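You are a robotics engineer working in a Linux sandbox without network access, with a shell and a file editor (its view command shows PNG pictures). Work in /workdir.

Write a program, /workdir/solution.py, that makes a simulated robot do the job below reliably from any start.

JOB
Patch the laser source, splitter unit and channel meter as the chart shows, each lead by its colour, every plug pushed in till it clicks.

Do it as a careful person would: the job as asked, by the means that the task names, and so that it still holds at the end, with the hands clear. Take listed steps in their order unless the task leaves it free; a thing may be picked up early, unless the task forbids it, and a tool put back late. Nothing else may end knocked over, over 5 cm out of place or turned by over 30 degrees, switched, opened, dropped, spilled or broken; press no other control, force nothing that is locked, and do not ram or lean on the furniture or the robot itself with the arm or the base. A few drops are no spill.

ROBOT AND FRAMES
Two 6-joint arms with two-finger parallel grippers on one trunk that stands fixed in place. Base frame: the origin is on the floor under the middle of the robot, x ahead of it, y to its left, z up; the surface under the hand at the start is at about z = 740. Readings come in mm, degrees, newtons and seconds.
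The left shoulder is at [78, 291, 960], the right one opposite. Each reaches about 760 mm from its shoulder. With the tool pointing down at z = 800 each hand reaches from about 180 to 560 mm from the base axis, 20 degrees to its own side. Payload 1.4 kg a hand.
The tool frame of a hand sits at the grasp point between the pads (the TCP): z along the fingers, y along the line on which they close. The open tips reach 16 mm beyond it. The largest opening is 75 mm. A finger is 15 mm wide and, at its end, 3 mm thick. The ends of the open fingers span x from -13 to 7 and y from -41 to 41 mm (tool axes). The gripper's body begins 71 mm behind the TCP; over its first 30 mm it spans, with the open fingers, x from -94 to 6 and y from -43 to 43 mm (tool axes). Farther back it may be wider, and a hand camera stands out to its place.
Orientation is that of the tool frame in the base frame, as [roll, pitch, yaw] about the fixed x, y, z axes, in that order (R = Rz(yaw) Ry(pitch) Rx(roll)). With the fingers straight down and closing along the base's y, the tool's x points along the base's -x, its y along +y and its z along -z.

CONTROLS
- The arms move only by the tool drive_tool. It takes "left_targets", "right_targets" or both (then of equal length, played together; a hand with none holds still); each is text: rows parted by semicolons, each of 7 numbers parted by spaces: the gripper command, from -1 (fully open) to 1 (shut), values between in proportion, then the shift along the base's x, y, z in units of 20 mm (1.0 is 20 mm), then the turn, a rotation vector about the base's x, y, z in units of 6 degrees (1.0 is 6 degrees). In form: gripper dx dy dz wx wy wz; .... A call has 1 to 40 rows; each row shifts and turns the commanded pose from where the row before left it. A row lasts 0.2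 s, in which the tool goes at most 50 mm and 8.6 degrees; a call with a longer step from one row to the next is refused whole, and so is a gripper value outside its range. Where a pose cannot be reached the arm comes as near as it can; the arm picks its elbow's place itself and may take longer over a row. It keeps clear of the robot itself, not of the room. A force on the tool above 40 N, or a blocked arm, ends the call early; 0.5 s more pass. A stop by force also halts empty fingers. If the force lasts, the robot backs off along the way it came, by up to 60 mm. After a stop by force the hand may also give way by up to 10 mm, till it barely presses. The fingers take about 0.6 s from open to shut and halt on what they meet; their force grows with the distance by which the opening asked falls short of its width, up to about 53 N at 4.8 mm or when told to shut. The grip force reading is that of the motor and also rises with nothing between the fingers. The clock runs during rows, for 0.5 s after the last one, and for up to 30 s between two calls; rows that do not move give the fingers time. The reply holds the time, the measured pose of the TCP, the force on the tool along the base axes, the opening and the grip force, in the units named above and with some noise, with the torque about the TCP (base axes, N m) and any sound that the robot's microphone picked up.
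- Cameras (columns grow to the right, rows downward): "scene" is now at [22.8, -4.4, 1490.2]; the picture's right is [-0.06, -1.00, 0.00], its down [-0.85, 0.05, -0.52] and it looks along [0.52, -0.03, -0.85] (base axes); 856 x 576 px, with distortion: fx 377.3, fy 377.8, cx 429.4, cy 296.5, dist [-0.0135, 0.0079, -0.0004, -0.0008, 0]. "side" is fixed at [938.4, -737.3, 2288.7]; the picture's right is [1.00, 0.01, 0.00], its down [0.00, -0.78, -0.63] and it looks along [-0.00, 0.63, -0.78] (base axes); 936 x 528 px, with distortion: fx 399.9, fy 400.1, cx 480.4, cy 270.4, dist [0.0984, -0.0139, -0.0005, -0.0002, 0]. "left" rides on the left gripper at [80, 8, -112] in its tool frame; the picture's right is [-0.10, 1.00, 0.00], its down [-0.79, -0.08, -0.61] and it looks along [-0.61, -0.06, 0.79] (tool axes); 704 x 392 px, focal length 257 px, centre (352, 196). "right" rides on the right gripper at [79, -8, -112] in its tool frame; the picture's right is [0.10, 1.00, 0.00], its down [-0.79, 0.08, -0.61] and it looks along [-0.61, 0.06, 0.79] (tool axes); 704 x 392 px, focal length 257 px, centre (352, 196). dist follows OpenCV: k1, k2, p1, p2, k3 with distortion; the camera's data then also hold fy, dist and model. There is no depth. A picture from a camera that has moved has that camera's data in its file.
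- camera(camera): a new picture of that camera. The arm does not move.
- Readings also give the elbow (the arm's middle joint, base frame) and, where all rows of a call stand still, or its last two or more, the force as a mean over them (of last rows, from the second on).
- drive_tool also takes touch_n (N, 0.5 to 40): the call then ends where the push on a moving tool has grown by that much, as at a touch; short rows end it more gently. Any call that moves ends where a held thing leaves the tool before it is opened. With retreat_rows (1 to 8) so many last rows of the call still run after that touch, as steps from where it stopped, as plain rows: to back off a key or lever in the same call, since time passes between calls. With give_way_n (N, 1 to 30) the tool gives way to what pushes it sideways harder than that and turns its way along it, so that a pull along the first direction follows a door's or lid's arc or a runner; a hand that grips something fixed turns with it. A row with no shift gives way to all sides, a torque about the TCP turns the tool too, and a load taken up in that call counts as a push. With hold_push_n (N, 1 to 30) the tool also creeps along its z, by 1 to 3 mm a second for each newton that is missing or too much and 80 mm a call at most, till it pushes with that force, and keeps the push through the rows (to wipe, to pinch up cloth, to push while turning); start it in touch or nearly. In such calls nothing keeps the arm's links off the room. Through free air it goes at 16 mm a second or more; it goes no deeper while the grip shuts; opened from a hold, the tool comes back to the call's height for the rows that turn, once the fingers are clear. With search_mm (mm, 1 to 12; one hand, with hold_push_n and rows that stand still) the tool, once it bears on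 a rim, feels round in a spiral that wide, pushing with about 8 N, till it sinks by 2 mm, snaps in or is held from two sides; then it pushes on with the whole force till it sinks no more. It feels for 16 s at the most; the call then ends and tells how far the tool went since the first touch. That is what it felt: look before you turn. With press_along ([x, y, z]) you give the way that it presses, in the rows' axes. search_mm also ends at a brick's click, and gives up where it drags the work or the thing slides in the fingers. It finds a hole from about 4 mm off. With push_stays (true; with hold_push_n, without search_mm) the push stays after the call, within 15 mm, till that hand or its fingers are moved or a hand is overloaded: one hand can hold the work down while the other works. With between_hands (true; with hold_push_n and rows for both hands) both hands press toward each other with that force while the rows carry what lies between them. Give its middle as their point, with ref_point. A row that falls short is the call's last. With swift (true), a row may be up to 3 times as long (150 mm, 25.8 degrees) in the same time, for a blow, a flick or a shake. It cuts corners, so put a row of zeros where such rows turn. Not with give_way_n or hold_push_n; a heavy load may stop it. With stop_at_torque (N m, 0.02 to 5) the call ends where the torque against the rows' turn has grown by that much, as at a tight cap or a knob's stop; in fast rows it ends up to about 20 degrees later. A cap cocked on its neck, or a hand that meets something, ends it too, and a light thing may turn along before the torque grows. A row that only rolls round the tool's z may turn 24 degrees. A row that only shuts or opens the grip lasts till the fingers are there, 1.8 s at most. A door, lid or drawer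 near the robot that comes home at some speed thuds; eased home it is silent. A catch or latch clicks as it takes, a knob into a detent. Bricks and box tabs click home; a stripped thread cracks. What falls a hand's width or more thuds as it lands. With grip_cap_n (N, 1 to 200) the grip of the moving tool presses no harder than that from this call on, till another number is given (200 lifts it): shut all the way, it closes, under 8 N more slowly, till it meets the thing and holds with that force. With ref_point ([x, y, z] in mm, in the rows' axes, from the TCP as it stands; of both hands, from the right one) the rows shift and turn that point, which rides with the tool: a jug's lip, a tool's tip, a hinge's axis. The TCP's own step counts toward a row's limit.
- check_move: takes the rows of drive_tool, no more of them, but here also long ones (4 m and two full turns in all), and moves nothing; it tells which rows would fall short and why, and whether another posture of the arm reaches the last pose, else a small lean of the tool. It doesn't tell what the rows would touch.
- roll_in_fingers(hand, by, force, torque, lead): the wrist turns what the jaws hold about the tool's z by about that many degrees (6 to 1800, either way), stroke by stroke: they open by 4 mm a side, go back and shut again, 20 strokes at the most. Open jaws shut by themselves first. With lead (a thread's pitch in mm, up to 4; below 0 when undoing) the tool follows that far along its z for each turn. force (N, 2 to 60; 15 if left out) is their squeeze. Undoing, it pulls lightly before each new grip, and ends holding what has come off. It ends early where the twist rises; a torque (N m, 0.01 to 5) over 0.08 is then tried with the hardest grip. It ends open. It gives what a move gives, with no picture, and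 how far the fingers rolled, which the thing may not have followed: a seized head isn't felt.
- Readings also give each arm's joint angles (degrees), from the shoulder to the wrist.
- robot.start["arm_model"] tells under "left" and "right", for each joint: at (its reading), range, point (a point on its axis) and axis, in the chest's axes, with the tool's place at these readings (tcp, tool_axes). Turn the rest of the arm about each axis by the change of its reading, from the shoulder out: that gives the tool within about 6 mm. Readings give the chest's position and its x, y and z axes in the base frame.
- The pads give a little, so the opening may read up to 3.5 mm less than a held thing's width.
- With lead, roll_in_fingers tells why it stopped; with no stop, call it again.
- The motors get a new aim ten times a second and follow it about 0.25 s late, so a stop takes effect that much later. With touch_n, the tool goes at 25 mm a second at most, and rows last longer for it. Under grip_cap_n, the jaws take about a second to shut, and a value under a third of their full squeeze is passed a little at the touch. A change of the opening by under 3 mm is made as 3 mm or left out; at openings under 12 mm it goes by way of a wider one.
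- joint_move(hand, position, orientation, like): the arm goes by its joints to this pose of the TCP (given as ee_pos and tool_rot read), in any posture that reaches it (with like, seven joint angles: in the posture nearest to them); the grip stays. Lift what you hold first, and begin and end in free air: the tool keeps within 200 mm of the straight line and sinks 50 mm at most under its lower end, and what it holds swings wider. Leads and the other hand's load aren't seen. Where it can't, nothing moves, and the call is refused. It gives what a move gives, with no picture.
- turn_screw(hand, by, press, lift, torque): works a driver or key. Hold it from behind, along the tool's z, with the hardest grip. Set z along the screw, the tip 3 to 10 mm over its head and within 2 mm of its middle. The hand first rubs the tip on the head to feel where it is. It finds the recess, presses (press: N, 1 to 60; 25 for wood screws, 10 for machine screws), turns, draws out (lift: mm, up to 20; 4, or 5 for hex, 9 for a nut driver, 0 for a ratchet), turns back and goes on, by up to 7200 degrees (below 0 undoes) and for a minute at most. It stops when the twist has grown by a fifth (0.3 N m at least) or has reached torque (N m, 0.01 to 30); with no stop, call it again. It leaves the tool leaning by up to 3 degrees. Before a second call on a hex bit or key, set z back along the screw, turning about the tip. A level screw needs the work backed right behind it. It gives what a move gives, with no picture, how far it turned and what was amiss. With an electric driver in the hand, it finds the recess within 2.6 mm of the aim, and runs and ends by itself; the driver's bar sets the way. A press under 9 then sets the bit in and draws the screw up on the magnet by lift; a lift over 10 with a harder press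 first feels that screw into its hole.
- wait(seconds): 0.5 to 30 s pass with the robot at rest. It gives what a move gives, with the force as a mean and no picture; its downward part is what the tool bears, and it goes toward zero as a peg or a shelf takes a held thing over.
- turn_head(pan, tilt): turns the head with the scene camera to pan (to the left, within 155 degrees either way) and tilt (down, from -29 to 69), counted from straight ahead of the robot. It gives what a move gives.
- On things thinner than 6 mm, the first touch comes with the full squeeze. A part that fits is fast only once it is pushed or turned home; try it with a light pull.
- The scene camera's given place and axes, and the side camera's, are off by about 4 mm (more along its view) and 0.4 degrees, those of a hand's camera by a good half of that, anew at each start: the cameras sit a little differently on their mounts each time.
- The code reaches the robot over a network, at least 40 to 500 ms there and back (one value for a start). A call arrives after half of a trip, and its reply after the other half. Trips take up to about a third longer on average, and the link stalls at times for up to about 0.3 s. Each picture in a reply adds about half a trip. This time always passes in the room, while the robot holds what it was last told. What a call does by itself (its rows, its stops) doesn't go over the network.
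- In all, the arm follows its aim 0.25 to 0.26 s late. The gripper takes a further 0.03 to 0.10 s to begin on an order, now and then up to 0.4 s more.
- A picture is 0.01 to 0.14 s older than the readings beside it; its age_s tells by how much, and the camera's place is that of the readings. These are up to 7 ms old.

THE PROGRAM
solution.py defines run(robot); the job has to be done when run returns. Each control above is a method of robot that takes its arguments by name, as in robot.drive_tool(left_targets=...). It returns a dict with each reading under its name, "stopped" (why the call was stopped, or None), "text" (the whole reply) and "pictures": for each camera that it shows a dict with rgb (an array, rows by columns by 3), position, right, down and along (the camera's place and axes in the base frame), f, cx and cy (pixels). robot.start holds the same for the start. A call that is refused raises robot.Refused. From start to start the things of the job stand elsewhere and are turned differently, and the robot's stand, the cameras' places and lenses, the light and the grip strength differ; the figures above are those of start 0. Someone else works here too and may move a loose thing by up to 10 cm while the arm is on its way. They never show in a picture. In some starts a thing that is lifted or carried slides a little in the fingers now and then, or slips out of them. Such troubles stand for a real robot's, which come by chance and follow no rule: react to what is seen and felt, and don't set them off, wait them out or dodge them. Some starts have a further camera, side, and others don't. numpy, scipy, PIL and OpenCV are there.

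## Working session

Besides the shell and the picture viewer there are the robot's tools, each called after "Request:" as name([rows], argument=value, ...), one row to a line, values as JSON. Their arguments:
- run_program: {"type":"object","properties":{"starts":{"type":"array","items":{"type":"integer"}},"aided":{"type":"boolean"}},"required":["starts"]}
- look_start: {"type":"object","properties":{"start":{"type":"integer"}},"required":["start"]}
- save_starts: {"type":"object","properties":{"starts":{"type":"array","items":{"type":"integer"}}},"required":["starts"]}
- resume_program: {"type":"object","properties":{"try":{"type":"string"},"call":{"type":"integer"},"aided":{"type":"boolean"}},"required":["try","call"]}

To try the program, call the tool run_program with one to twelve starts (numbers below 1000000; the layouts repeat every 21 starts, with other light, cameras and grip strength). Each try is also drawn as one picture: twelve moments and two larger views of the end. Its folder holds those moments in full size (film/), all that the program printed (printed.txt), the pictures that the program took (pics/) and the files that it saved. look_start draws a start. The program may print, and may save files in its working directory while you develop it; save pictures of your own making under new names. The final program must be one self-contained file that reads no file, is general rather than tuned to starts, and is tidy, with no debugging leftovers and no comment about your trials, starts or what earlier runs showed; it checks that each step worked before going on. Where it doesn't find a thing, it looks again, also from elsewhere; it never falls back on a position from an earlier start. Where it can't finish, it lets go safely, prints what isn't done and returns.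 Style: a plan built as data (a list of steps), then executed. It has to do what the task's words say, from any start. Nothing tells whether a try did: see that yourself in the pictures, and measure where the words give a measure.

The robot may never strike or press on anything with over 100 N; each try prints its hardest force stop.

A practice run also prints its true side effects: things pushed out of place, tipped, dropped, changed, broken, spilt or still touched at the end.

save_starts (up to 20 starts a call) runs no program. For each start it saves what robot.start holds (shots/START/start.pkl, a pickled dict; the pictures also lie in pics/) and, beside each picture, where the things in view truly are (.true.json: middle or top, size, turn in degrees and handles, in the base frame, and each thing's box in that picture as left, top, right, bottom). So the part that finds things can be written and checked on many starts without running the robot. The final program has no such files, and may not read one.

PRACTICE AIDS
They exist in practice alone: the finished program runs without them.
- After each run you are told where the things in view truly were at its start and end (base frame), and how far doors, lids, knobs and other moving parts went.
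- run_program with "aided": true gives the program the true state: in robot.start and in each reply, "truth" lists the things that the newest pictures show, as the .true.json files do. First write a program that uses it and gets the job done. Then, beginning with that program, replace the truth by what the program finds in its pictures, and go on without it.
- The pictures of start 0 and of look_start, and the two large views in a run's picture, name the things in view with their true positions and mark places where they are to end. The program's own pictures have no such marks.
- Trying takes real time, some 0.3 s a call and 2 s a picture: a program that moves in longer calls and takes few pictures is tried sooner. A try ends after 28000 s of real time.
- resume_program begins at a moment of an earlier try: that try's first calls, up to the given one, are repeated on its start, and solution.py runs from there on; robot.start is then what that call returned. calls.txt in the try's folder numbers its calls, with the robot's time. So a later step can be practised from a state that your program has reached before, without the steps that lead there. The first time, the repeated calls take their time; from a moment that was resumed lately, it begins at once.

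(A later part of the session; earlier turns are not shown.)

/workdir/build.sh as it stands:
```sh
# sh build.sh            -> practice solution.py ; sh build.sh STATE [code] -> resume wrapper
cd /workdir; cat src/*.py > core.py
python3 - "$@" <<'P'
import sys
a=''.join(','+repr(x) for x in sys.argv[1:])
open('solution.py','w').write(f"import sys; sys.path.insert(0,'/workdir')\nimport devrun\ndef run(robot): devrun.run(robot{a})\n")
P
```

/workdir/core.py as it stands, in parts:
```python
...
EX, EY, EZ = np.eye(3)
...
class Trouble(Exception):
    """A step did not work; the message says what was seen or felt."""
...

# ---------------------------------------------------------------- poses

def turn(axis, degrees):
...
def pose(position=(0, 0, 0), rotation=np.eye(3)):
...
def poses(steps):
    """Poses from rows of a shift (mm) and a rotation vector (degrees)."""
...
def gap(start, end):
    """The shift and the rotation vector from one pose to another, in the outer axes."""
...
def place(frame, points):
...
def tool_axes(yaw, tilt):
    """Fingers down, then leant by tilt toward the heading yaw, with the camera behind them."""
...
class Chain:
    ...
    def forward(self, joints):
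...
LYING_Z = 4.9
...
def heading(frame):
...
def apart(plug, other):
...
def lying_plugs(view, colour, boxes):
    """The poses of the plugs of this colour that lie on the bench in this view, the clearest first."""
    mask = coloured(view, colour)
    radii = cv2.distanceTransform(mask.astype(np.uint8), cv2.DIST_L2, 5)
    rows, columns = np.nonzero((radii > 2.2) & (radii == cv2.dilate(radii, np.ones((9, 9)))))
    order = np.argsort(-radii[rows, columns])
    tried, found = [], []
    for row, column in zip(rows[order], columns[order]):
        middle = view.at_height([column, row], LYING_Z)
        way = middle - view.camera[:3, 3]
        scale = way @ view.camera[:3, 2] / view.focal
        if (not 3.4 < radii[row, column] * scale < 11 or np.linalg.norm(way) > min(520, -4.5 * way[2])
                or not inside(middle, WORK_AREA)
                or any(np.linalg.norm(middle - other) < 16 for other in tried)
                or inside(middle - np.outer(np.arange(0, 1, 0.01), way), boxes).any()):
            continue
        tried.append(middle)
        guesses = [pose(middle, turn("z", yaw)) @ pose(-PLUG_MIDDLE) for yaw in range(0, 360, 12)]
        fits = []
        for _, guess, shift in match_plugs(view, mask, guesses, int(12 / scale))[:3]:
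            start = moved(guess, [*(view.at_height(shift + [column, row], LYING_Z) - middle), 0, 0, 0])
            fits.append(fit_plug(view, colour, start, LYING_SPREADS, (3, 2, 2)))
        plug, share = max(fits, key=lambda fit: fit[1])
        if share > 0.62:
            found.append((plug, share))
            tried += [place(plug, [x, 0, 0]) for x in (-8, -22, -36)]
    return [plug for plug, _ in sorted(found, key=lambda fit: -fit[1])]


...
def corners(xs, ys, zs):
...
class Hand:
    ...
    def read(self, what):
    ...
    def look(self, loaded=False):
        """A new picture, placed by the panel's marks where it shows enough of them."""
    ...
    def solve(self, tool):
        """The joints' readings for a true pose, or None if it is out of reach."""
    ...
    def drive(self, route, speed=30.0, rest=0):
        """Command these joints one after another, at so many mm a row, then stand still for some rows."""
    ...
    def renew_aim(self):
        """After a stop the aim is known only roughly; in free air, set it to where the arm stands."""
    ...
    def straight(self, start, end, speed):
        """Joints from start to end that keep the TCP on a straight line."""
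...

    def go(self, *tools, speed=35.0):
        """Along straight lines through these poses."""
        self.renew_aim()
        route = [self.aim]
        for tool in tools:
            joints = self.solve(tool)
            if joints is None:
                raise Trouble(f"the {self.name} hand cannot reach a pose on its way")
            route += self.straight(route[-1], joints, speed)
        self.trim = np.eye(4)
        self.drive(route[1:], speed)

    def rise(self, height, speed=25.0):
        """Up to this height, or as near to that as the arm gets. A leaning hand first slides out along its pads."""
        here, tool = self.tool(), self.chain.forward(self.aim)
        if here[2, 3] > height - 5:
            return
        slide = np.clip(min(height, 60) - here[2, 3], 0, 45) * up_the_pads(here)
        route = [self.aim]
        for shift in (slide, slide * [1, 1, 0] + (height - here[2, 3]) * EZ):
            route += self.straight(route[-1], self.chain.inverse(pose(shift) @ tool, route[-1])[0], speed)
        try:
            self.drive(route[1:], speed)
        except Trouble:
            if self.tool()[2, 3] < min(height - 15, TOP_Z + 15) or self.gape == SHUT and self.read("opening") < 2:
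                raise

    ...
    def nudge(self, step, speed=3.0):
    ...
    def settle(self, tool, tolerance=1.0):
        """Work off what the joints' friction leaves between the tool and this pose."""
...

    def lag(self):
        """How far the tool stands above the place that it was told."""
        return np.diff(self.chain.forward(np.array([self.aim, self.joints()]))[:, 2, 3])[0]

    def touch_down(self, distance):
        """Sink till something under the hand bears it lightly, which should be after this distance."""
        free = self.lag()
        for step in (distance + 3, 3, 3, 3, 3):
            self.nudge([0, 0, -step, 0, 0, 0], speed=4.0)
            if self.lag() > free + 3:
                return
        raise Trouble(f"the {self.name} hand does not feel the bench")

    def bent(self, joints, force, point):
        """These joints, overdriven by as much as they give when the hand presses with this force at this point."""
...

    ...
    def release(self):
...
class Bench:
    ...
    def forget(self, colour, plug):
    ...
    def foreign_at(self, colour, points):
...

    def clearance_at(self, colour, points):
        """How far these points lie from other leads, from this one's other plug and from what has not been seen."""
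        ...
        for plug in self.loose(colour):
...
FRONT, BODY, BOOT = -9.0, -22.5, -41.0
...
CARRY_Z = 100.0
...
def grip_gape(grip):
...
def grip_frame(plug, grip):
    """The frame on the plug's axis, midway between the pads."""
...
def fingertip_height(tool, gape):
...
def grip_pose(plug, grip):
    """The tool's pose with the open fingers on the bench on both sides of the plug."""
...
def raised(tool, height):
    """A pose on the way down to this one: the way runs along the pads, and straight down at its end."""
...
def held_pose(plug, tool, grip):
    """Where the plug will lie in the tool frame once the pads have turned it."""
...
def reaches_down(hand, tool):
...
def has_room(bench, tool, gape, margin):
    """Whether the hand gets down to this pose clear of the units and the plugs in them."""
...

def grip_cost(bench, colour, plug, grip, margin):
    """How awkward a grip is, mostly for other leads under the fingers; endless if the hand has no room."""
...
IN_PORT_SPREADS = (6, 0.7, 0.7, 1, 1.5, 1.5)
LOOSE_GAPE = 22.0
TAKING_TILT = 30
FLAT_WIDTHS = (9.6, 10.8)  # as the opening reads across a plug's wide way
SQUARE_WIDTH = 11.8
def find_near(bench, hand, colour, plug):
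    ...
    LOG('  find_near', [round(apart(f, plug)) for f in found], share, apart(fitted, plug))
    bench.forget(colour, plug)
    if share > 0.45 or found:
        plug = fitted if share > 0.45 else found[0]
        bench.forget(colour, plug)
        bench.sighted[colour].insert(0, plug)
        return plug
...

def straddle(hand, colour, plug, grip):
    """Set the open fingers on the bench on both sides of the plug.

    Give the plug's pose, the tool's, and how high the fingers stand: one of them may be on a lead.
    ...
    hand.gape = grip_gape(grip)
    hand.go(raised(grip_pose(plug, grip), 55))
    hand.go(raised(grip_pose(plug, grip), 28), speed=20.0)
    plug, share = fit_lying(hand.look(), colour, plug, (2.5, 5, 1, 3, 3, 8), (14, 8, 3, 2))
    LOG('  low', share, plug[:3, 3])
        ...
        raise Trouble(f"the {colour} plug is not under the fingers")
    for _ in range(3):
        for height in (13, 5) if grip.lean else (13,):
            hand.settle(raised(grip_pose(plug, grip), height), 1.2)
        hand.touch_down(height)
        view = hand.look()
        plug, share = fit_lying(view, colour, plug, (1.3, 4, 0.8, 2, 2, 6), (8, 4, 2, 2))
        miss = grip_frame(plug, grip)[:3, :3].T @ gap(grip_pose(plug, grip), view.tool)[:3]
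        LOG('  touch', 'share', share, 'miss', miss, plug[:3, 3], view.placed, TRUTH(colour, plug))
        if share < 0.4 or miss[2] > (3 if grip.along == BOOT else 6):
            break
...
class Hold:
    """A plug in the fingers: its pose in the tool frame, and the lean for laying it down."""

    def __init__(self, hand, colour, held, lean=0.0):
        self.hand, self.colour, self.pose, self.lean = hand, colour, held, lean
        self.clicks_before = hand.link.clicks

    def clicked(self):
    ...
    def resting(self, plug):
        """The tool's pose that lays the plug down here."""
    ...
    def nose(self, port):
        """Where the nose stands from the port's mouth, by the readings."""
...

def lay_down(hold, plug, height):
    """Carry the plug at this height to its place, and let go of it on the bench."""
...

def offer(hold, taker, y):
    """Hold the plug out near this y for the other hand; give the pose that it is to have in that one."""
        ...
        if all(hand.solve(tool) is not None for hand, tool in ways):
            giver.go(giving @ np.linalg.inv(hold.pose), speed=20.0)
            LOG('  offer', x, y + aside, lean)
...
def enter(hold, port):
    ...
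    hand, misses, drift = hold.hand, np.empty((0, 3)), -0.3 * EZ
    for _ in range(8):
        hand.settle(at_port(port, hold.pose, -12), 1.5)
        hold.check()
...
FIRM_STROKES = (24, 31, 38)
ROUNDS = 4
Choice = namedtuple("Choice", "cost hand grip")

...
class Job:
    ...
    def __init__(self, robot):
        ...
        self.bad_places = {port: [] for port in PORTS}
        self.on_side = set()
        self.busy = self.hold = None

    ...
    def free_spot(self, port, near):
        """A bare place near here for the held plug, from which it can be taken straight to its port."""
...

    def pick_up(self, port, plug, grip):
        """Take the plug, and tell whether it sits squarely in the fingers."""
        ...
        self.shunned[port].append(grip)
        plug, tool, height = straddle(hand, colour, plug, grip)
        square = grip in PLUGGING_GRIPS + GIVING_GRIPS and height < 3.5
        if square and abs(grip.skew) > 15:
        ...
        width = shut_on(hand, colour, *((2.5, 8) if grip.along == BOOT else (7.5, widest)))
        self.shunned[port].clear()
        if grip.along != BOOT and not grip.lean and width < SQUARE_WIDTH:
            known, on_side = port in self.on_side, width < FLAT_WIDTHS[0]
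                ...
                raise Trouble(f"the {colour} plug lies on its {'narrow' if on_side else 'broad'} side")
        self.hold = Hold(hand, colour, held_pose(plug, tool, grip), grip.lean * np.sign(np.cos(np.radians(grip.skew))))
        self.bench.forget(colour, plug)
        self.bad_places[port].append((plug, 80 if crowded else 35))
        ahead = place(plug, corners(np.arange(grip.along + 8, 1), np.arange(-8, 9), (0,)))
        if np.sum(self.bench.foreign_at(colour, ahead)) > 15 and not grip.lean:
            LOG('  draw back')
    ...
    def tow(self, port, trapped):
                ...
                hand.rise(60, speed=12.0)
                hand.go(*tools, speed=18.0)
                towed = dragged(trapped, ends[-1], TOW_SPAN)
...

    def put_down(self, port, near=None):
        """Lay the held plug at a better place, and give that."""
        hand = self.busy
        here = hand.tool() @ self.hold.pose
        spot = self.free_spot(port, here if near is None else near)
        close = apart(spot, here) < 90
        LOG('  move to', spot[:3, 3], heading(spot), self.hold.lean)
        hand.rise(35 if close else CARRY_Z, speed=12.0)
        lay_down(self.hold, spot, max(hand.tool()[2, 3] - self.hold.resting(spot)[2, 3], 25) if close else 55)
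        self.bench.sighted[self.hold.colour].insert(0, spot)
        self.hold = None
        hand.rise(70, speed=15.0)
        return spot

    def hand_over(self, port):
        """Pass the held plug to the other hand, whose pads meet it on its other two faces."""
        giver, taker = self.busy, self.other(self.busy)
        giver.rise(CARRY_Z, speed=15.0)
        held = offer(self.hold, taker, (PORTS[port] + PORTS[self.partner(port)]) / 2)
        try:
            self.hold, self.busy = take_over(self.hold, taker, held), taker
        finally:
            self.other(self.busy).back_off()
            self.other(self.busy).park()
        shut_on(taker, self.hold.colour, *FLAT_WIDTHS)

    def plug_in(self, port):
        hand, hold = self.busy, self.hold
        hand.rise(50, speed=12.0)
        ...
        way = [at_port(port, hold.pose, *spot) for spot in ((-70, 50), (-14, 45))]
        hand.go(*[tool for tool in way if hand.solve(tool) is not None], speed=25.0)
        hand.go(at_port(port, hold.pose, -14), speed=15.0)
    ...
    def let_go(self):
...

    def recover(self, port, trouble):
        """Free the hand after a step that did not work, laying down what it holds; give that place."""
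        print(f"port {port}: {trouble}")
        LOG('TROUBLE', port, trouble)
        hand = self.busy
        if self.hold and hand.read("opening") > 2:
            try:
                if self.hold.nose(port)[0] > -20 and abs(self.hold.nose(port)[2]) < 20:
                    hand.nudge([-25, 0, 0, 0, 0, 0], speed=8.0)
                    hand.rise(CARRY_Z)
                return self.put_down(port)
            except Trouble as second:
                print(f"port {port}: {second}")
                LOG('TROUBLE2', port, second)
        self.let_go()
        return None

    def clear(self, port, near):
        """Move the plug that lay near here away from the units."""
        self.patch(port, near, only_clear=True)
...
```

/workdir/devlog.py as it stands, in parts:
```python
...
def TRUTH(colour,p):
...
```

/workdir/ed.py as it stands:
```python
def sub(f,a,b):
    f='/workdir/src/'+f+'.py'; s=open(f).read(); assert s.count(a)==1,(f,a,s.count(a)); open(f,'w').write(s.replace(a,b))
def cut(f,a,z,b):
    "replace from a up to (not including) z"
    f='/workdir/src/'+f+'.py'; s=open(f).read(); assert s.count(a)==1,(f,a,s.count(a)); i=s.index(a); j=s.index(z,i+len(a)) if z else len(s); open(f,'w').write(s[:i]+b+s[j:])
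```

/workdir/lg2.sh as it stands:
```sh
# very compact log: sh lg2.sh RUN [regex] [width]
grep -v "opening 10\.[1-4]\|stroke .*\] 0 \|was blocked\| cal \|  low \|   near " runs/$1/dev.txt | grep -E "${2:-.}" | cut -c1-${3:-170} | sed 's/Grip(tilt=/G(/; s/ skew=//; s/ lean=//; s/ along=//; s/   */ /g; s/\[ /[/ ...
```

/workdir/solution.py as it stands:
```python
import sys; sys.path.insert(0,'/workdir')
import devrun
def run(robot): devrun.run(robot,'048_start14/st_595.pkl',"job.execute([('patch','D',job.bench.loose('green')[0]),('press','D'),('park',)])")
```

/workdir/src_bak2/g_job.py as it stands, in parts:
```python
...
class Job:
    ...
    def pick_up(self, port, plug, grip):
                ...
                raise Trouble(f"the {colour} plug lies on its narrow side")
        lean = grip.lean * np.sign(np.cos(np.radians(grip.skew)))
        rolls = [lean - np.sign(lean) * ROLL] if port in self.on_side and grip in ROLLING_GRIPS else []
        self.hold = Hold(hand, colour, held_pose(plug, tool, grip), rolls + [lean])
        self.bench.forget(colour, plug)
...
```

View /workdir/v/a.png

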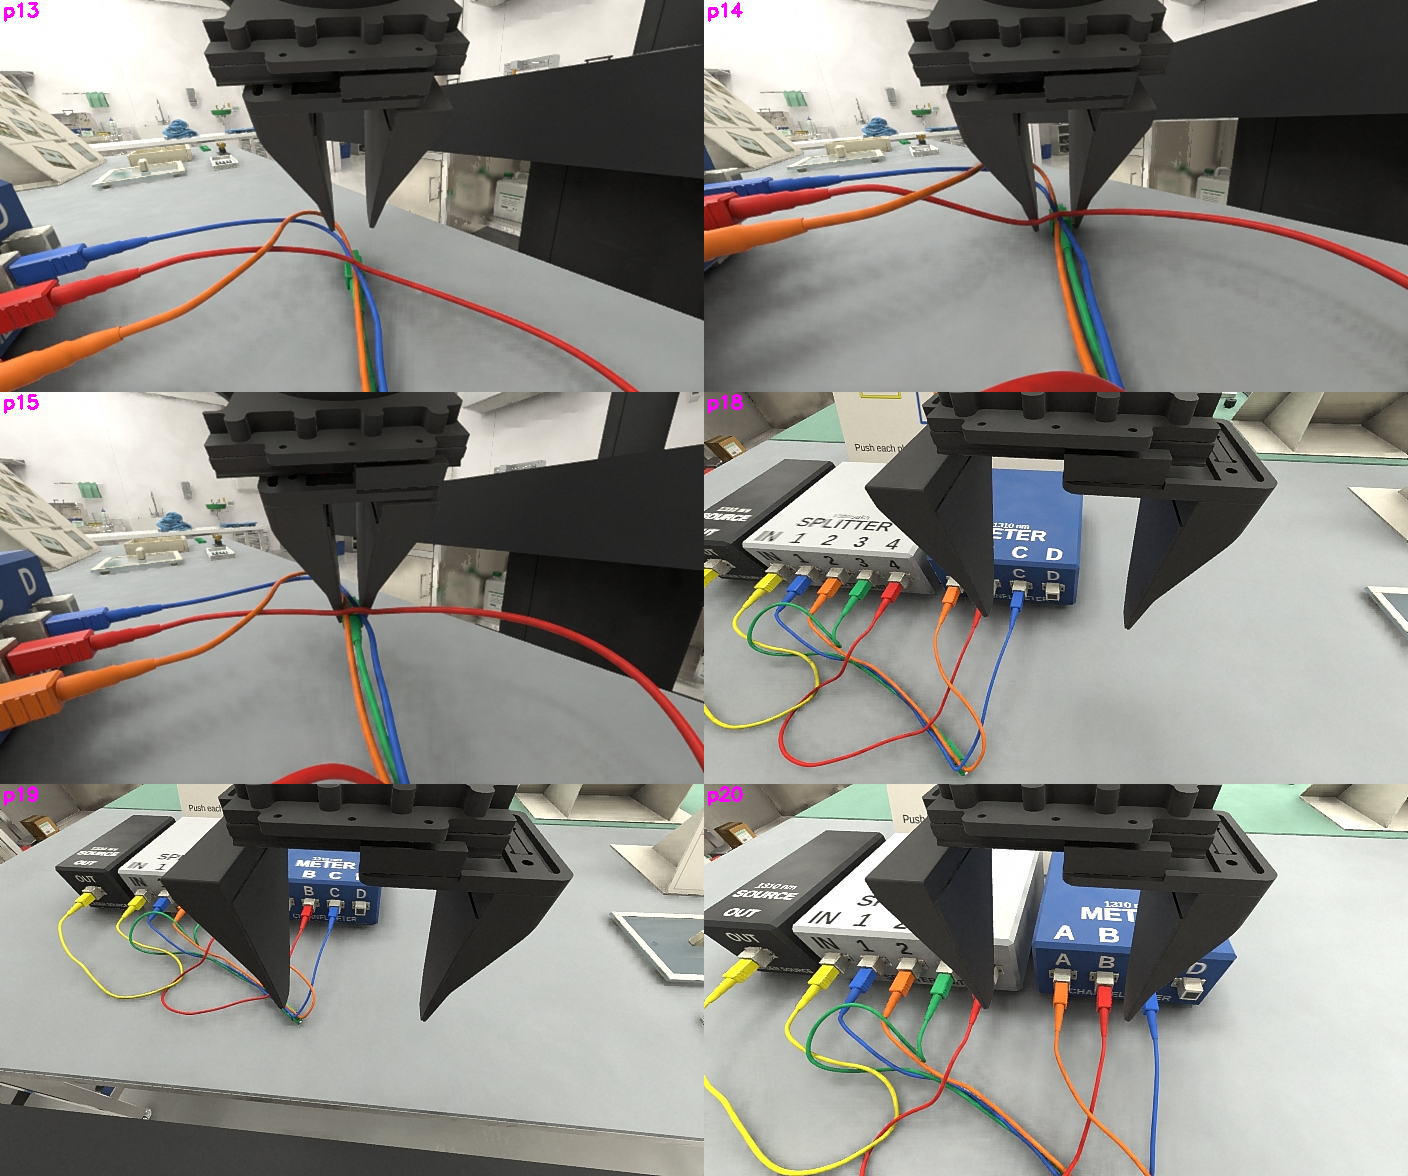

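```bash
cd /workdir && python3 - <<'E'
import glob,re,numpy as np,collections
D=collections.defaultdict(list)
for f in glob.glob('runs/048_*/drv.txt'):
    for l in open(f):
        m=re.match(r'(\d+) (.) ([\d.]+) q.*at \[(.*?)\] lag \[(.*?)\]',l)
        lag=np.array(m[5].split(),float); at=np.array(m[4].split(),float)
        D[float(m[3])].append((np.linalg.norm(lag[:2]),f[9:-8],m[1],at,lag))
for s,v in sorted(D.items()):
    a=np.array([x[0] for x in v]); print(s,len(a),np.percentile(a,[50,90,99,100]).round(1))
    if s not in (6,10): 
        for x in sorted(v,key=lambda x:-x[0])[:3]:
            if x[0]>15: print('     ',x[1:])
v=[x for x in D[6.0] if x[0]>12 and x[3][0]<-60]; print(len(v)); [print(x[1:]) for x in v[:20]]
E
```

```text
3.0 569 [ 1.8  3.7 10.8 78.8]
      ('start9', '227', array([ -73.4, -237.5,   24.5]), array([-55.9, -55.5, -12. ]))
      ('start14', '593', array([-142.6, -158.7,   24.2]), array([-58.2, -16.9, -18.5]))
      ('start11', '314', array([-32. , -36.9,  48.7]), array([18.4, -0.5,  6.3]))
4.0 184 [ 1.5  2.6 13.5 79.3]
      ('start9', '226', array([ -73.1, -237.3,   24.4]), array([-56.4, -55.7, -14.8]))
      ('start14', '592', array([-142.5, -158.7,   23.9]), array([-58.4, -17. , -21.1]))
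5.0 22 [1.5 2.6 3.6 3.8]
6.0 681 [  2.2  47.9  61.5 149. ]
8.0 4 [ 4.8 17.4 22.  22.5]
      ('start14', '584', array([-109.6, -125.8,   20.7]), array([10.2, 20.1, -2.9]))
10.0 90 [ 2.1  4.7 15.7 18.7]
12.0 147 [2.3 4.5 7.9 8.4]
15.0 122 [ 1.8  3.4 49.7 69.1]
      ('start9', '215', array([ -59.9, -244.7,   51.6]), array([-30.2, -62.2, -19. ]))
      ('start14', '595', array([-146.5, -162.4,   64. ]), array([-55.4, -12.2, -12.2]))
      ('start9', '221', array([ -72.4, -233.1,   39.6]), array([-15.2, -17.5,  -9. ]))
18.0 216 [1.8 5.1 6.4 6.5]
20.0 120 [ 1.4  2.8 22.8 72.3]
      ('start9', '214', array([ -60.8, -240.5,   77.5]), array([-29.3, -66.1,  -1.9]))
      ('start9', '220', array([ -72.7, -232. ,   65. ]), array([-14.8, -18.6,  -1.3]))
      ('start14', '586', array([-136.4, -159.6,   50.7]), array([-18.2,  -3.6,  -6.7]))
25.0 300 [ 2.6  5.   7.9 23.9]
      ('start14', '596', array([-178. , -174.2,  133.8]), array([-23.9,   0.1,   4.8]))
30.0 205 [ 1.6  3.6  6.6 61.7]
      ('start9', '228', array([ -84.8, -249.8,   20.4]), array([-44.3, -43. ,  -9.1]))
      ('start14', '594', array([-142.9, -159.1,   23.7]), array([-57.9, -16.5, -18. ]))
35.0 673 [2.3 4.9 7.6 8.4]
40.0 128 [2.2 4.8 6.4 7.9]
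10
('start14', '588', array([-137.2, -160.3,   38.4]), array([-30.6,  -6.2, -13.9]))
('start14', '589', array([-139.2, -160.7,   36.5]), array([-40.9,  -8.6, -15.4]))
('start14', '590', array([-141.2, -160.3,   36.1]), array([-49.6, -11.7, -17.1]))
('start14', '591', array([-144.5, -160.5,   34.7]), array([-55.7, -14.4, -17.2]))
('start9', '216', array([ -63.7, -251.1,   50.1]), array([-56.1, -97. , -17.4]))
('start9', '217', array([ -66.2, -258.5,   50.8]), array([ -79.9, -125.8,  -13.4]))
('start9', '222', array([ -73.6, -234.4,   36.4]), array([-25.2, -28.3, -10.4]))
('start9', '223', array([ -74.3, -235.9,   35.1]), array([-34.9, -37.9, -11. ]))
('start9', '224', array([ -74.5, -237.1,   34.2]), array([-44.4, -46.6, -10.7]))
('start9', '225', array([ -75.7, -238.1,   33.5]), array([-52.7, -54.7,  -9.5]))
```

```bash
cd /workdir && sh lg2.sh 048_start9 "." 150 | awk -F'[][ ]+' '$2>=195 && $2<=260' | cut -c1-150; python3 off.py 048_start9 62,63,64,65,66,67 2 1
```

```text
[195 p 61 241] stroke 12 [9.49 -0.06 0.44] 1 T(437 113 782 y0 t90 z777-787)
[196 p 61 245] stroke 16 [9.59 0.03 0.25] 1 T(437 113 782 y0 t90 z777-787)
[196 p 61 245] pressed 1 True [9.59 0.03 0.25] T(437 113 782 y0 t90 z777-787)
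[202 p 62 258] fetch green D [-98.51 -196.25 4.76] -90 right G(35,180,0,-9.0) 7.8 T(358 -96 745 y-90 t90 z740-750)
[211 p 64 267] touch share 0.67 miss [-0.84 -0.3 0.56] [-98.22 -195.51 4.86] True T(358 -96 745 y-90 t90 z740-750)
[212 p 64 269] opening 10.0
[212 p 64 269] move to [-87.95 -308.95 4.9] -70.36 -0.0
[218 p 64 281] move to [-86.31 -252.27 4.9] -64.7 -0.0
[219 p 64 282] renew right [0. 0. 0. 0. 0. 0.] [0.7 -0.1 0. -0.4 -0.8 0.]
[227 p 64 292] laid T(374 -136 754 y-62 t89 z748-760)
[232 p 65 302] fetch green D [-81.69 -248.94 4.79] -74 right G(20,0,0,-14) 11.6 T(366 -148 745 y-73 t90 z740-750)
[240 p 67 309] touch share 0.97 miss [-0.15 -0.52 -0.39] [-81.82 -249.65 4.51] True T(366 -148 745 y-73 t90 z740-750)
[241 p 67 311] move to [-153.24 -222.43 4.9] -53.3 0.0
[247 p 67 317] laid T(285 -125 745 y-54 t90 z740-750)
[252 p 68 323] fetch green D [-154.6 -221.94 4.73] -56 right G(35,0,0,-22.5) 0.5 T(286 -125 745 y-56 t90 z740-750)
```

View /workdir/v/a.png

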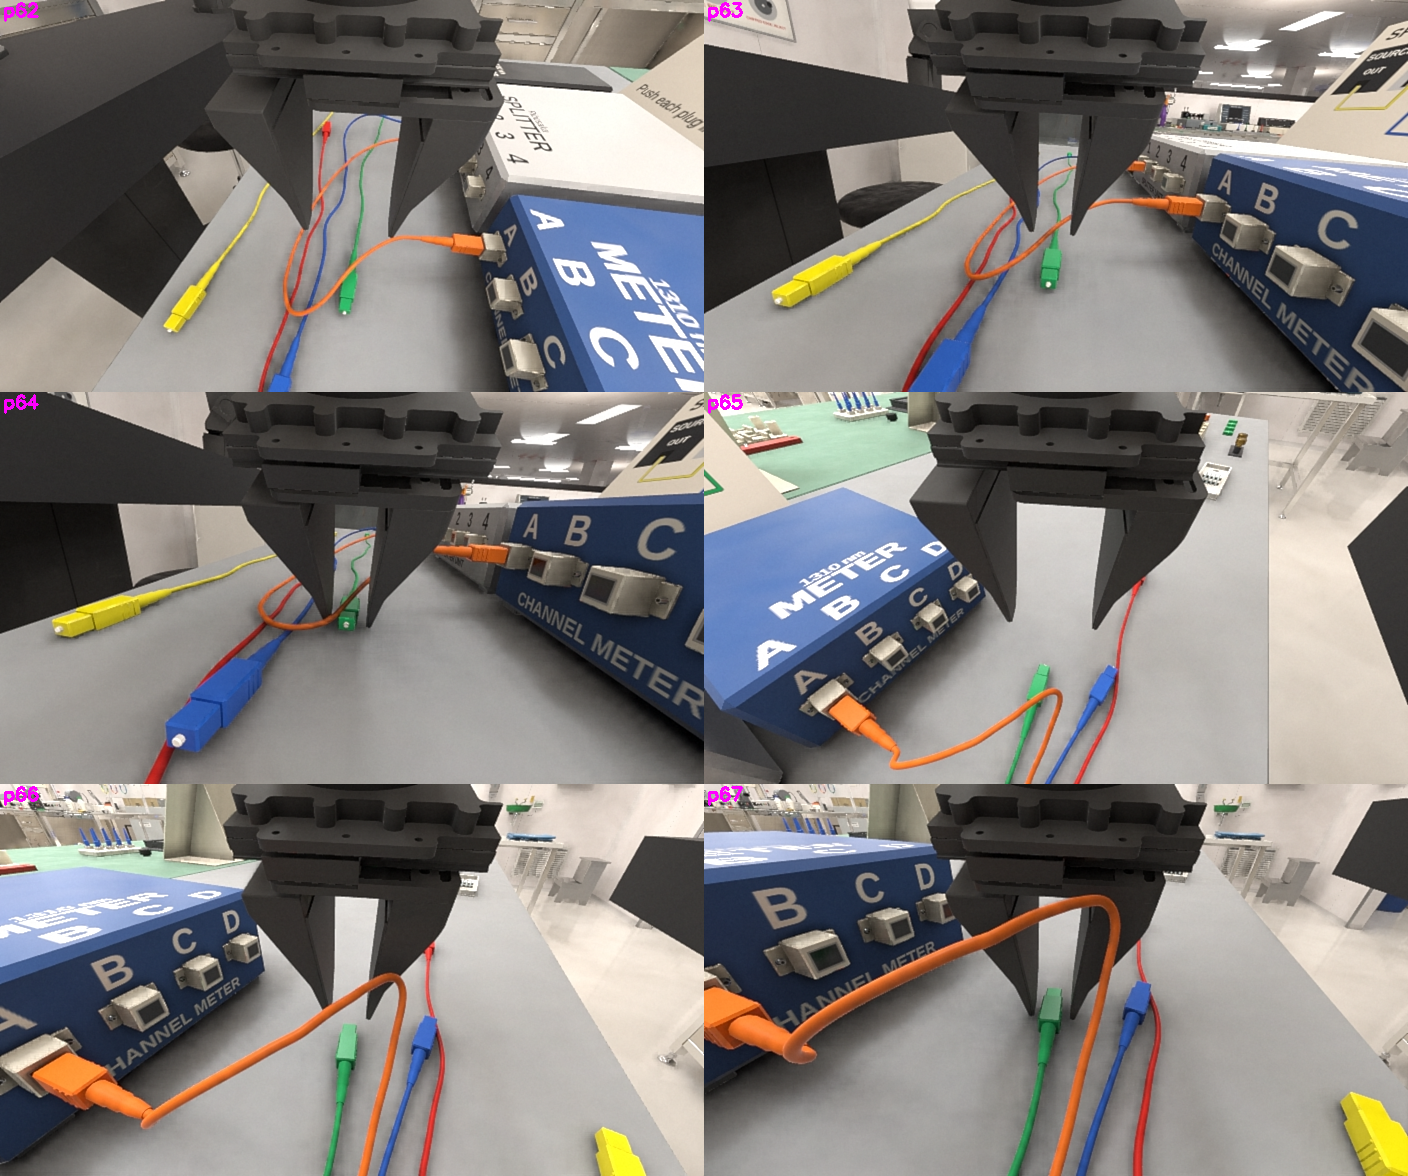

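```bash
cd /workdir && python3 - <<'E'
from ed import *
sub('a_geometry','''# ---------------------------------------------------------------- poses
''','''class Snagged(Trouble):
    """A lead has come taut."""


# ---------------------------------------------------------------- poses
''')
cut('c_hand','    def go(self, *tools','    def rise(','''    def route(self, tools, speed):
        """Joints that lead along straight lines through these poses."""
        self.renew_aim()
        route = [self.aim]
        for tool in tools:
            joints = self.solve(tool)
            if joints is None:
                raise Trouble(f"the {self.name} hand cannot reach a pose on its way")
            route += self.straight(route[-1], joints, speed)
        self.trim = np.eye(4)
        return route[1:]

    def go(self, *tools, speed=35.0):
        self.drive(self.route(tools, speed), speed)

''')
cut('c_hand','    def lag(self):','    def bent(','''    def lag(self):
        """Where the tool stands from the place that it was told."""
        return gap(*self.chain.forward(np.array([self.aim, self.joints()])))[:3]

    def touch_down(self, distance):
        """Sink till something under the hand bears it lightly, which should be after this distance."""
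        free = self.lag()[2]
        for step in (distance + 3, 3, 3, 3, 3):
            self.nudge([0, 0, -step, 0, 0, 0], speed=4.0)
            if self.lag()[2] > free + 3:
                return
        raise Trouble(f"the {self.name} hand does not feel the bench")

''')
sub('d_bench','''    def clearance_at(''','''    def covered(self, colour, plug):
        """Whether another lead runs along on top of this plug."""
        strip = place(plug, corners(np.arange(-34, -4), np.arange(-5, 6), (0,)))
        return self.foreign_at(colour, strip).reshape(30, -1).any(1).mean() > 0.6

    def clearance_at(''')
cut('e_grip','def grip_cost(',None,'''def leads_under(bench, colour, plug, grip):
    """How much of other leads lies where the fingers come down."""
    # A lead that hangs above the plug shows, and so is mapped, farther ahead than it is.
    width = grip_gape(grip) / 2 + 4
    under = corners(np.arange(-11, 26), np.arange(-width, width + 0.1), (0,))
    return bench.foreign_at(colour, place(grip_frame(plug, grip), under)) @ np.where(under[:, 0] < 12, 0.1, 0.03)


def run_in(bench, colour, plug, grip):
    """What other leads cost a grip, and from how far ahead the fingers slide in to push crossing ones back."""
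    ways = [(leads_under(bench, colour, plug, grip), 0)]
    if ways[0][0] > 1.5 and not grip.lean:
        for distance in (8 - grip.along, 24 - grip.along):
            ahead = plug @ pose(distance * EX)
            if has_room(bench, grip_pose(ahead, grip), grip_gape(grip), 6):
                ways.append((0.3 * ways[0][0] + leads_under(bench, colour, ahead, grip) + distance / 40, distance))
    return min(ways)


def grip_cost(bench, colour, plug, grip, margin):
    """How awkward a grip is, mostly for other leads under the fingers; endless if the hand has no room."""
    if not has_room(bench, grip_pose(plug, grip), grip_gape(grip), margin):
        return np.inf
    skew = abs(np.sin(np.radians(grip.skew)))
    unusual = abs(grip.lean) / 10 + abs(grip.tilt - 34) / 15 + (grip.along != BODY) + (grip.along == BOOT)
    return run_in(bench, colour, plug, grip)[0] + 5 * skew + unusual


def brush_poses(plug, skew, side, height):
    """Poses that take the shut fingertips down beside a plug, over it at this height, and on along the bench."""
    axes = turn("z", heading(plug) + skew) @ tool_axes(0, 0)
    path = ((-22, 50), (-22, 12), (-14, height), (-3, height), (10, height), (17, 2), (42, 2), (45, 60))
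    return [pose(place(plug, [-17, side * y, 0]) * [1, 1, 0] + (16 + z) * EZ, axes) for y, z in path]
''')
sub('f_work','''    bench.forget(colour, plug)
    if share > 0.45 or found:
        plug = fitted if share > 0.45 else found[0]
''','''    bench.forget(colour, plug)
    shows = share > (0.15 if bench.covered(colour, fitted) else 0.45)
    if shows or found:
        plug = fitted if shows else found[0]
''')
sub('f_work','''def straddle(hand, colour, plug, grip):
''','''def brush(hand, tools):
    """Feel the bench under the second of these poses, and follow the others at their true heights above it."""
    hand.gape = BRUSH_GAPE
    hand.go(tools[0])
    hand.go(tools[1], speed=15.0)
    hand.look()
    hand.settle(tools[1], 1.5)
    hand.touch_down(fingertip_height(tools[1], BRUSH_GAPE))
    bench = pose(np.clip(fingertip_height(hand.tool(), BRUSH_GAPE), -2, 1.5) * EZ)
    LOG('  brush', fingertip_height(hand.tool(), BRUSH_GAPE))
    hand.nudge([0, 0, 15, 0, 0, 0], speed=6.0)
    hand.settle(bench @ tools[2], 0.8)
    for tool in tools[3:-1]:
        hand.nudge(gap(hand.tool(), bench @ tool), speed=5.0)
        LOG('   brushing', gap(bench @ tool, hand.tool())[:3])
    hand.go(tools[-1], speed=15.0)


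def straddle(hand, colour, plug, grip, distance):
''')
sub('f_work','''    """Set the open fingers on the bench on both sides of the plug.
''','''    """Set the open fingers on the bench on both sides of the plug, sliding in from this distance ahead.
''')
sub('f_work','''    hand.go(raised(grip_pose(plug, grip), 55))
    hand.go(raised(grip_pose(plug, grip), 28), speed=20.0)
''','''    hand.go(raised(grip_pose(plug, grip), 55))
    hand.go(raised(grip_pose(plug, grip), 42 if distance else 28), speed=20.0)
''')
sub('f_work','''    for _ in range(3):
        for height in (13, 5) if grip.lean else (13,):
            hand.settle(raised(grip_pose(plug, grip), height), 1.2)
''','''    for _ in range(3):
        if distance:
            ahead = grip_pose(plug @ pose(distance * EX), grip)
            hand.go(raised(ahead, 35), raised(ahead, 6), speed=15.0)
            hand.settle(raised(ahead, 4), 1.2)
            hand.nudge(gap(hand.tool(), raised(grip_pose(plug, grip), 4)), speed=6.0)
        for height in (4,) if distance else (13, 5) if grip.lean else (13,):
            hand.settle(raised(grip_pose(plug, grip), height), 1.2)
''')
sub('f_work','''LOOSE_GAPE = 22.0
''','''LOOSE_GAPE = 22.0
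BRUSH_GAPE = 1.0
''')
sub('f_work','''    """A plug in the fingers: its pose in the tool frame, and the lean for laying it down."""

    def __init__(self, hand, colour, held, lean=0.0):
        self.hand, self.colour, self.pose, self.lean = hand, colour, held, lean
        self.clicks_before = hand.link.clicks
''','''    """A plug in the fingers: its pose in the tool frame, and what laying it down or carrying it must heed."""

    def __init__(self, hand, colour, held, lean=0.0, crowded=False):
        self.hand, self.colour, self.pose, self.lean, self.crowded = hand, colour, held, lean, crowded
        self.clicks_before = hand.link.clicks
        self.taken_at = hand.tool()

    def carry(self, *tools, speed=20.0):
        """Go through these poses, in short stages if another lead may be caught; stop if one comes taut."""
        hand, rows = self.hand, 1 if self.crowded else 5
        route = hand.route(tools, speed)
        for first in range(0, len(route), rows):
            slack = hand.aim
            hand.drive(route[first:first + rows], speed)
            if np.linalg.norm(hand.lag()[:2]) > 15:
                hand.drive([slack], speed)
                raise Snagged(f"a taut lead holds the {self.colour} plug back")
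''')
cut('f_work','def lay_down(','def offer(','''def lay_down(hand, tool):
    """Bring the hand down to this pose, and let go of its plug on the bench."""
    hand.go(pose(12 * EZ) @ tool, speed=15.0)
    hand.settle(pose(12 * EZ) @ tool, 3.0)
    hand.touch_down(12)
    hand.nudge([0, 0, 3, 0, 0, 0])
    hand.release()
    hand.rise(70, speed=15.0)


''')
sub('f_work','giver.go(giving @ np.linalg.inv(hold.pose), speed=20.0)','hold.carry(giving @ np.linalg.inv(hold.pose))')
sub('g_job','''        self.on_side = set()
''','''        self.brushings = Counter()
        self.on_side = set()
''')
sub('g_job','''    def pick_up(self, port, plug, grip):''','''    def uncover(self, port, plug, grip):
        """Brush leads that lie along the plug off it, toward the units first; tell whether the hand had room."""
        count, skew = self.brushings[port], 0 if abs(grip.skew) < 90 else 180
        if count >= len(BRUSH_HEIGHTS) or not self.bench.covered(self.chart[port], plug):
            return False
        for side in sorted((1, -1), key=lambda side: -side * plug[0, 1]):
            tools = brush_poses(plug, skew, side, BRUSH_HEIGHTS[count])
            if all(has_room(self.bench, tool, BRUSH_GAPE, 5) and self.busy.solve(tool) is not None for tool in tools):
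                self.brushings[port] += 1
                brush(self.busy, tools)
                return True
        return False

    def pick_up(self, port, plug, grip):''')
sub('g_job','''ROUNDS = 4
''','''BRUSH_HEIGHTS = (11, 10, 12, 9)
ROUNDS = 4
''')
sub('g_job','''        plug, tool, height = straddle(hand, colour, plug, grip)
''','''        distance = run_in(self.bench, colour, plug, grip)[1]
        if distance and not reaches_down(hand, grip_pose(plug @ pose(distance * EX), grip)):
            distance = 0
        LOG('  run in', distance) if distance else None
        plug, tool, height = straddle(hand, colour, plug, grip, distance)
''')
sub('g_job','''        self.shunned[port].clear()
''','''        self.shunned[port] = [grip] if crowded else []
''')
sub('g_job','''        self.hold = Hold(hand, colour, held_pose(plug, tool, grip), grip.lean * np.sign(np.cos(np.radians(grip.skew))))
''','''        lean = grip.lean * np.sign(np.cos(np.radians(grip.skew)))
        self.hold = Hold(hand, colour, held_pose(plug, tool, grip), lean, crowded)
''')
sub('g_job','''> 15 and not grip.lean:''','''> 15 and not grip.lean and not distance:''')
sub('g_job','hand.go(*tools, speed=18.0)','self.hold.carry(*tools, speed=18.0)')
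cut('g_job','    def put_down(','    def hand_over(','''    def put_down(self, port, near=None):
        """Lay the held plug at a better place, and give that."""
        hand = self.busy
        here = hand.tool() @ self.hold.pose
        spot = self.free_spot(port, here if near is None else near)
        tool, close = self.hold.resting(spot), apart(spot, here) < 90
        LOG('  move to', spot[:3, 3], heading(spot), self.hold.lean)
        hand.rise(35 if close else CARRY_Z, speed=12.0)
        self.hold.carry(pose((max(hand.tool()[2, 3] - tool[2, 3], 25) if close else 55) * EZ) @ tool)
        self.shunned[port].clear()
        return self.leave(tool, spot)

    def put_back(self, port):
        """Lay the held plug down where it was taken off the bench, and give that place."""
        hand, tool = self.busy, self.hold.taken_at
        if tool[2, 3] > 25:
            return self.put_down(port)
        hand.go(raised(tool, np.clip(hand.tool()[2, 3] - tool[2, 3], 25, 55)), speed=15.0)
        return self.leave(tool, self.bad_places[port][-1][0])

    def leave(self, tool, spot):
        lay_down(self.busy, tool)
        LOG('  laid', TRUTH(self.hold.colour, spot))
        self.bench.sighted[self.hold.colour].insert(0, spot)
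        self.hold = None
        return spot

''')
sub('g_job','hand.go(*[tool for tool in way if hand.solve(tool) is not None], speed=25.0)','hold.carry(*[tool for tool in way if hand.solve(tool) is not None], speed=25.0)')
cut('g_job','    def recover(','    def clear(','''    def recover(self, port, trouble):
        """Free the hand after a step that did not work, laying down what it holds; give that place."""
        print(f"port {port}: {trouble}")
        LOG('TROUBLE', port, trouble)
        hand = self.busy
        for way in (self.put_back, self.put_down) if isinstance(trouble, Snagged) else (self.put_down, self.put_back):
            if self.hold and hand.read("opening") > 2:
                try:
                    if self.hold.nose(port)[0] > -20 and abs(self.hold.nose(port)[2]) < 20:
                        hand.nudge([-25, 0, 0, 0, 0, 0], speed=8.0)
                        hand.rise(CARRY_Z)
                    return way(port)
                except Trouble as further:
                    print(f"port {port}: {further}")
                    LOG('TROUBLE2', port, further)
        self.let_go()
        return None

''')
sub('g_job','''        for _ in range(8):
            if port in self.panel.filled:''','''        for _ in range(10):
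            if port in self.panel.filled:''')
sub('g_job','''                    continue
                ready =''','''                    continue
                if self.uncover(port, near, grip):
                    continue
                ready =''')
E
cat >> devrun.py <<'E'
_load3=load
def load(name,robot=None):
    job=_load3(name,robot)
    if not hasattr(job,'brushings'): job.brushings=Counter()
    return job
E
grep -n "lag()" src/*.py; grep -n "bad_places" src/*.py;  sh build.sh 048_start14/st_595.pkl "job.execute([('patch','D',job.bench.loose('green')[0]),('press','D'),('park',)])"; python3 -c "import core"
```

```text
src/c_hand.py:236:        free = self.lag()[2]
src/c_hand.py:239:            if self.lag()[2] > free + 3:
src/f_work.py:126:            if np.linalg.norm(hand.lag()[:2]) > 15:
src/g_job.py:52:        self.bad_places = {port: [] for port in PORTS}
src/g_job.py:258:                    for old, radius in self.bad_places[port])
src/g_job.py:265:        loop = np.maximum(280 - np.sum(lead * plugs[:, :3, 0], axis=1), 0) * np.clip(len(self.bad_places[port]) - 1, 0, 3)
src/g_job.py:352:        self.bad_places[port].append((plug, 80 if crowded else 35))
src/g_job.py:367:        self.bad_places[partner].clear()
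src/g_job.py:409:        return self.leave(tool, self.bad_places[port][-1][0])
```

```bash
cd /workdir && python3 - <<'E'
from ed import *
sub('g_job','''        return self.leave(tool, self.bad_places[port][-1][0])
''','''        plug = tool @ self.hold.pose
        return self.leave(tool, pose((*plug[:2, 3], LYING_Z), turn("z", heading(plug))))
''')
E
sh build.sh 048_start14/st_595.pkl "job.execute([('patch','D',job.bench.loose('green')[0]),('press','D'),('park',)])"; python3 -c "import core"
```

```text
(no output)
```

Request:
resume_program(try="048_start14", call=595, aided=true)

```text
start 14: the program ran to its end; ended at 1259 s after 131 calls; force stops 0; side effects: none; picture: runs/050_start14/film.png
truly, at the start (base frame, mm): red test lead middle [302.0, 160.0, 742.0]; red test plug middle [340.0, 385.0, 745.0], turned -10.0 degrees; red test plug middle [264.0, -65.0, 745.0], turned 172.0 degrees; yellow test lead middle [296.0, 20.0, 743.0]; yellow test plug middle [276.0, 237.0, 745.0], turned 0.0 degrees; yellow test plug middle [289.0, -202.0, 745.0], turned -178.0 degrees; blue test lead middle [357.0, 7.0, 742.0]; blue test plug middle [337.0, 235.0, 745.0], turned 5.0 degrees; blue test plug middle [376.0, -221.0, 745.0], turned -175.0 degrees; green test lead middle [406.0, 185.0, 742.0]; green test plug middle [458.0, 408.0, 745.0], turned -13.0 degrees; green test plug middle [332.0, -29.0, 745.0], turned 146.0 degrees; orange test lead middle [432.0, -46.0, 742.0]; orange test plug middle [444.0, 182.0, 745.0], turned -3.0 degrees; orange test plug middle [420.0, -274.0, 745.0], turned 177.0 degrees
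truly, at the end (base frame, mm): red test lead middle [333.0, 26.0, 761.0]; red test plug middle [438.0, 49.0, 782.0], turned -90.0 degrees; red test plug middle [438.0, -59.0, 782.0], turned 89.0 degrees; yellow test lead middle [350.0, 183.0, 760.0]; yellow test plug middle [438.0, 285.0, 782.0], turned -90.0 degrees; yellow test plug middle [438.0, 201.0, 782.0], turned -90.0 degrees; blue test lead middle [343.0, 17.0, 754.0]; blue test plug middle [438.0, 163.0, 782.0], turned -90.0 degrees; blue test plug middle [438.0, -97.0, 782.0], turned -90.0 degrees; green test lead middle [352.0, 7.0, 761.0]; green test plug middle [438.0, 87.0, 782.0], turned -90.0 degrees; green test plug middle [438.0, -135.0, 782.0], turned -90.0 degrees; orange test lead middle [357.0, -1.0, 758.0]; orange test plug middle [438.0, 125.0, 782.0], turned -90.0 degrees; orange test plug middle [438.0, -21.0, 782.0], turned -90.0 degrees; splice deck middle [310.0, -640.0, 746.0], turned -93.0 degrees
```

```bash
cd /workdir; sh lg2.sh 050_start14 "." 150 | head -50; python3 off.py 050_start14 12,13,14,15,16,17,18,19,20 3 0.7
```

```text
[599 p 1 1039] find_near [] 0.22 10.37
[626 p 12 1093] find_near [] 0.71 0.45
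[626 p 12 1093] fetch green D [-153.15 -192.99 5.09] -117 left G(20,0,0,-14) 21.1 T(315 -45 745 y-119 t90 z740-750)
[633 p 13 1103] brush 0.57
[639 p 13 1111] brushing [-0.43 0.67 -1.16]
[640 p 13 1112] brushing [0.89 0.77 -0.33]
[641 p 13 1114] brushing [-0.59 -0.31 1.23]
[642 p 13 1116] brushing [-0.86 2.83 -1.87]
[647 p 14 1131] fetch green D [-153.28 -192.19 4.87] -119 left G(30,0,0,-22.5) 8.4 T(315 -45 745 y-119 t90 z740-750)
[651 p 15 1146] fetch green D [-155.12 -194.03 5.06] -119 left G(35,0,0,-22.5) 7.3 T(315 -45 745 y-119 t90 z740-750)
[651 p 15 1146] run in 46.5
[664 p 17 1164] touch share 0.95 miss [1.26 1.28 3.] [-154.72 -195.29 4.89] False T(315 -45 745 y-119 t90 z740-750)
[665 p 17 1166] opening 9.9
[667 p 18 1168] hold 0.7 [-0.12 -0.66 2.2] 9.9 T(314 -43 768 y-119 t90 z763-773)
[682 p 19 1190] hold 0.75 [-0.13 0.67 -0.43] 9.9 T(414 -135 783 y0 t90 z778-788)
[696 p 24 1206] enter [0. 0.] [1.75 0.45 0.26] [2.03 0.52 0.] T(428 -135 783 y0 t90 z778-788)
[703 p 25 1215] hold 0.86 [-0.04 -0.11 0.81] 9.9 T(419 -136 785 y0 t91 z780-790)
[717 p 30 1231] enter [0. 0.] [0.65 0.16 0.19] [3.57 0.16 0.17] T(433 -135 782 y0 t91 z776-787)
[720 p 30 1241] stroke 17 [8.76 -0.45 0.45] 1 T(438 -135 782 y0 t90 z777-787)
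[721 p 30 1246] stroke 21 [9.17 -0.06 0.38] 1 T(438 -135 782 y0 t90 z777-787)
[721 p 30 1246] pressed D True [9.17 -0.06 0.38] T(438 -135 782 y0 t90 z777-787)
[726 p 30 1259] home 10 missing [] cpu 11.32
```

View /workdir/v/a.png

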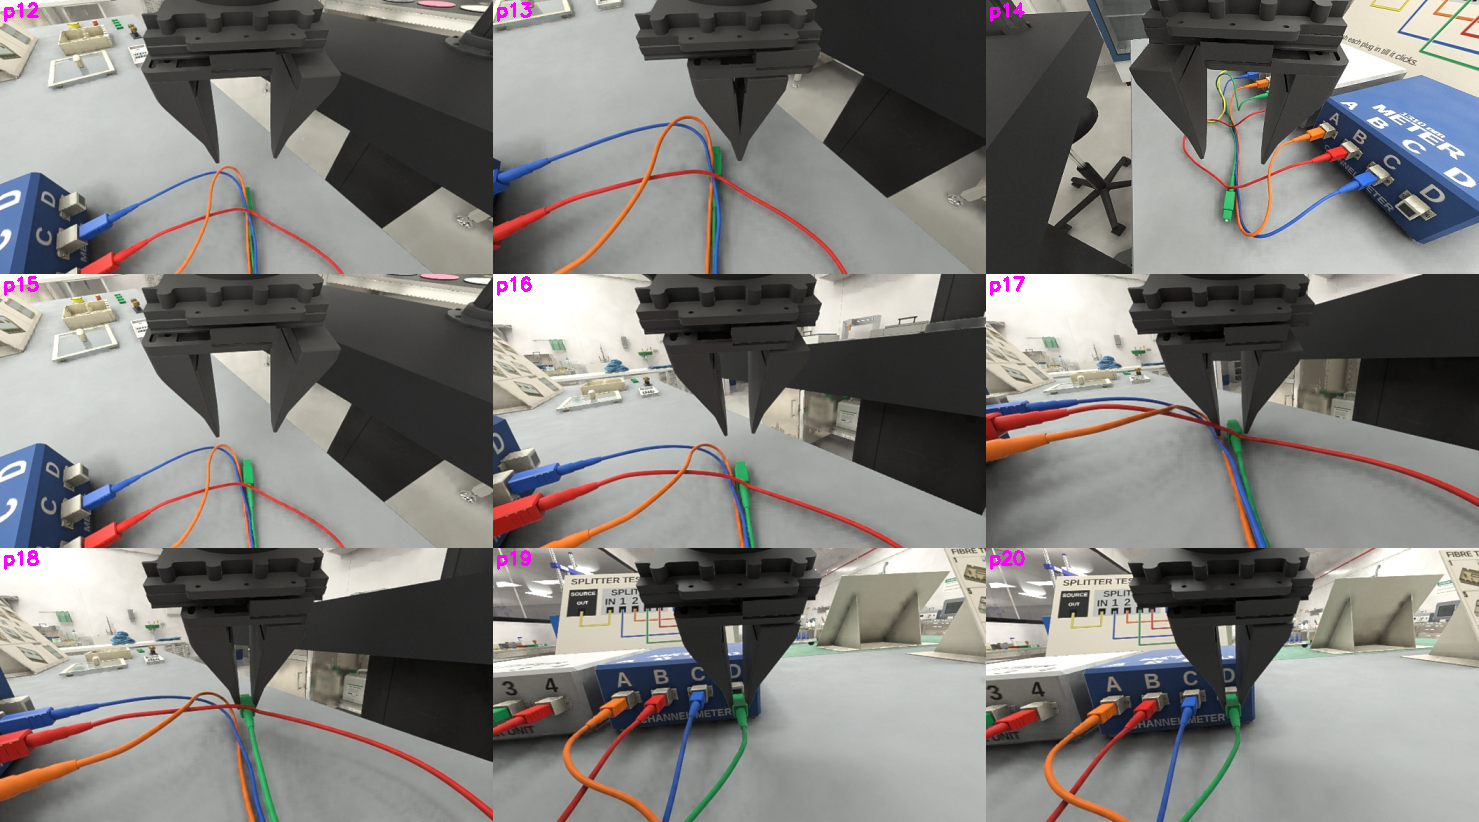

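```bash
cd /workdir && sh build.sh
```

```text
(no output)
```

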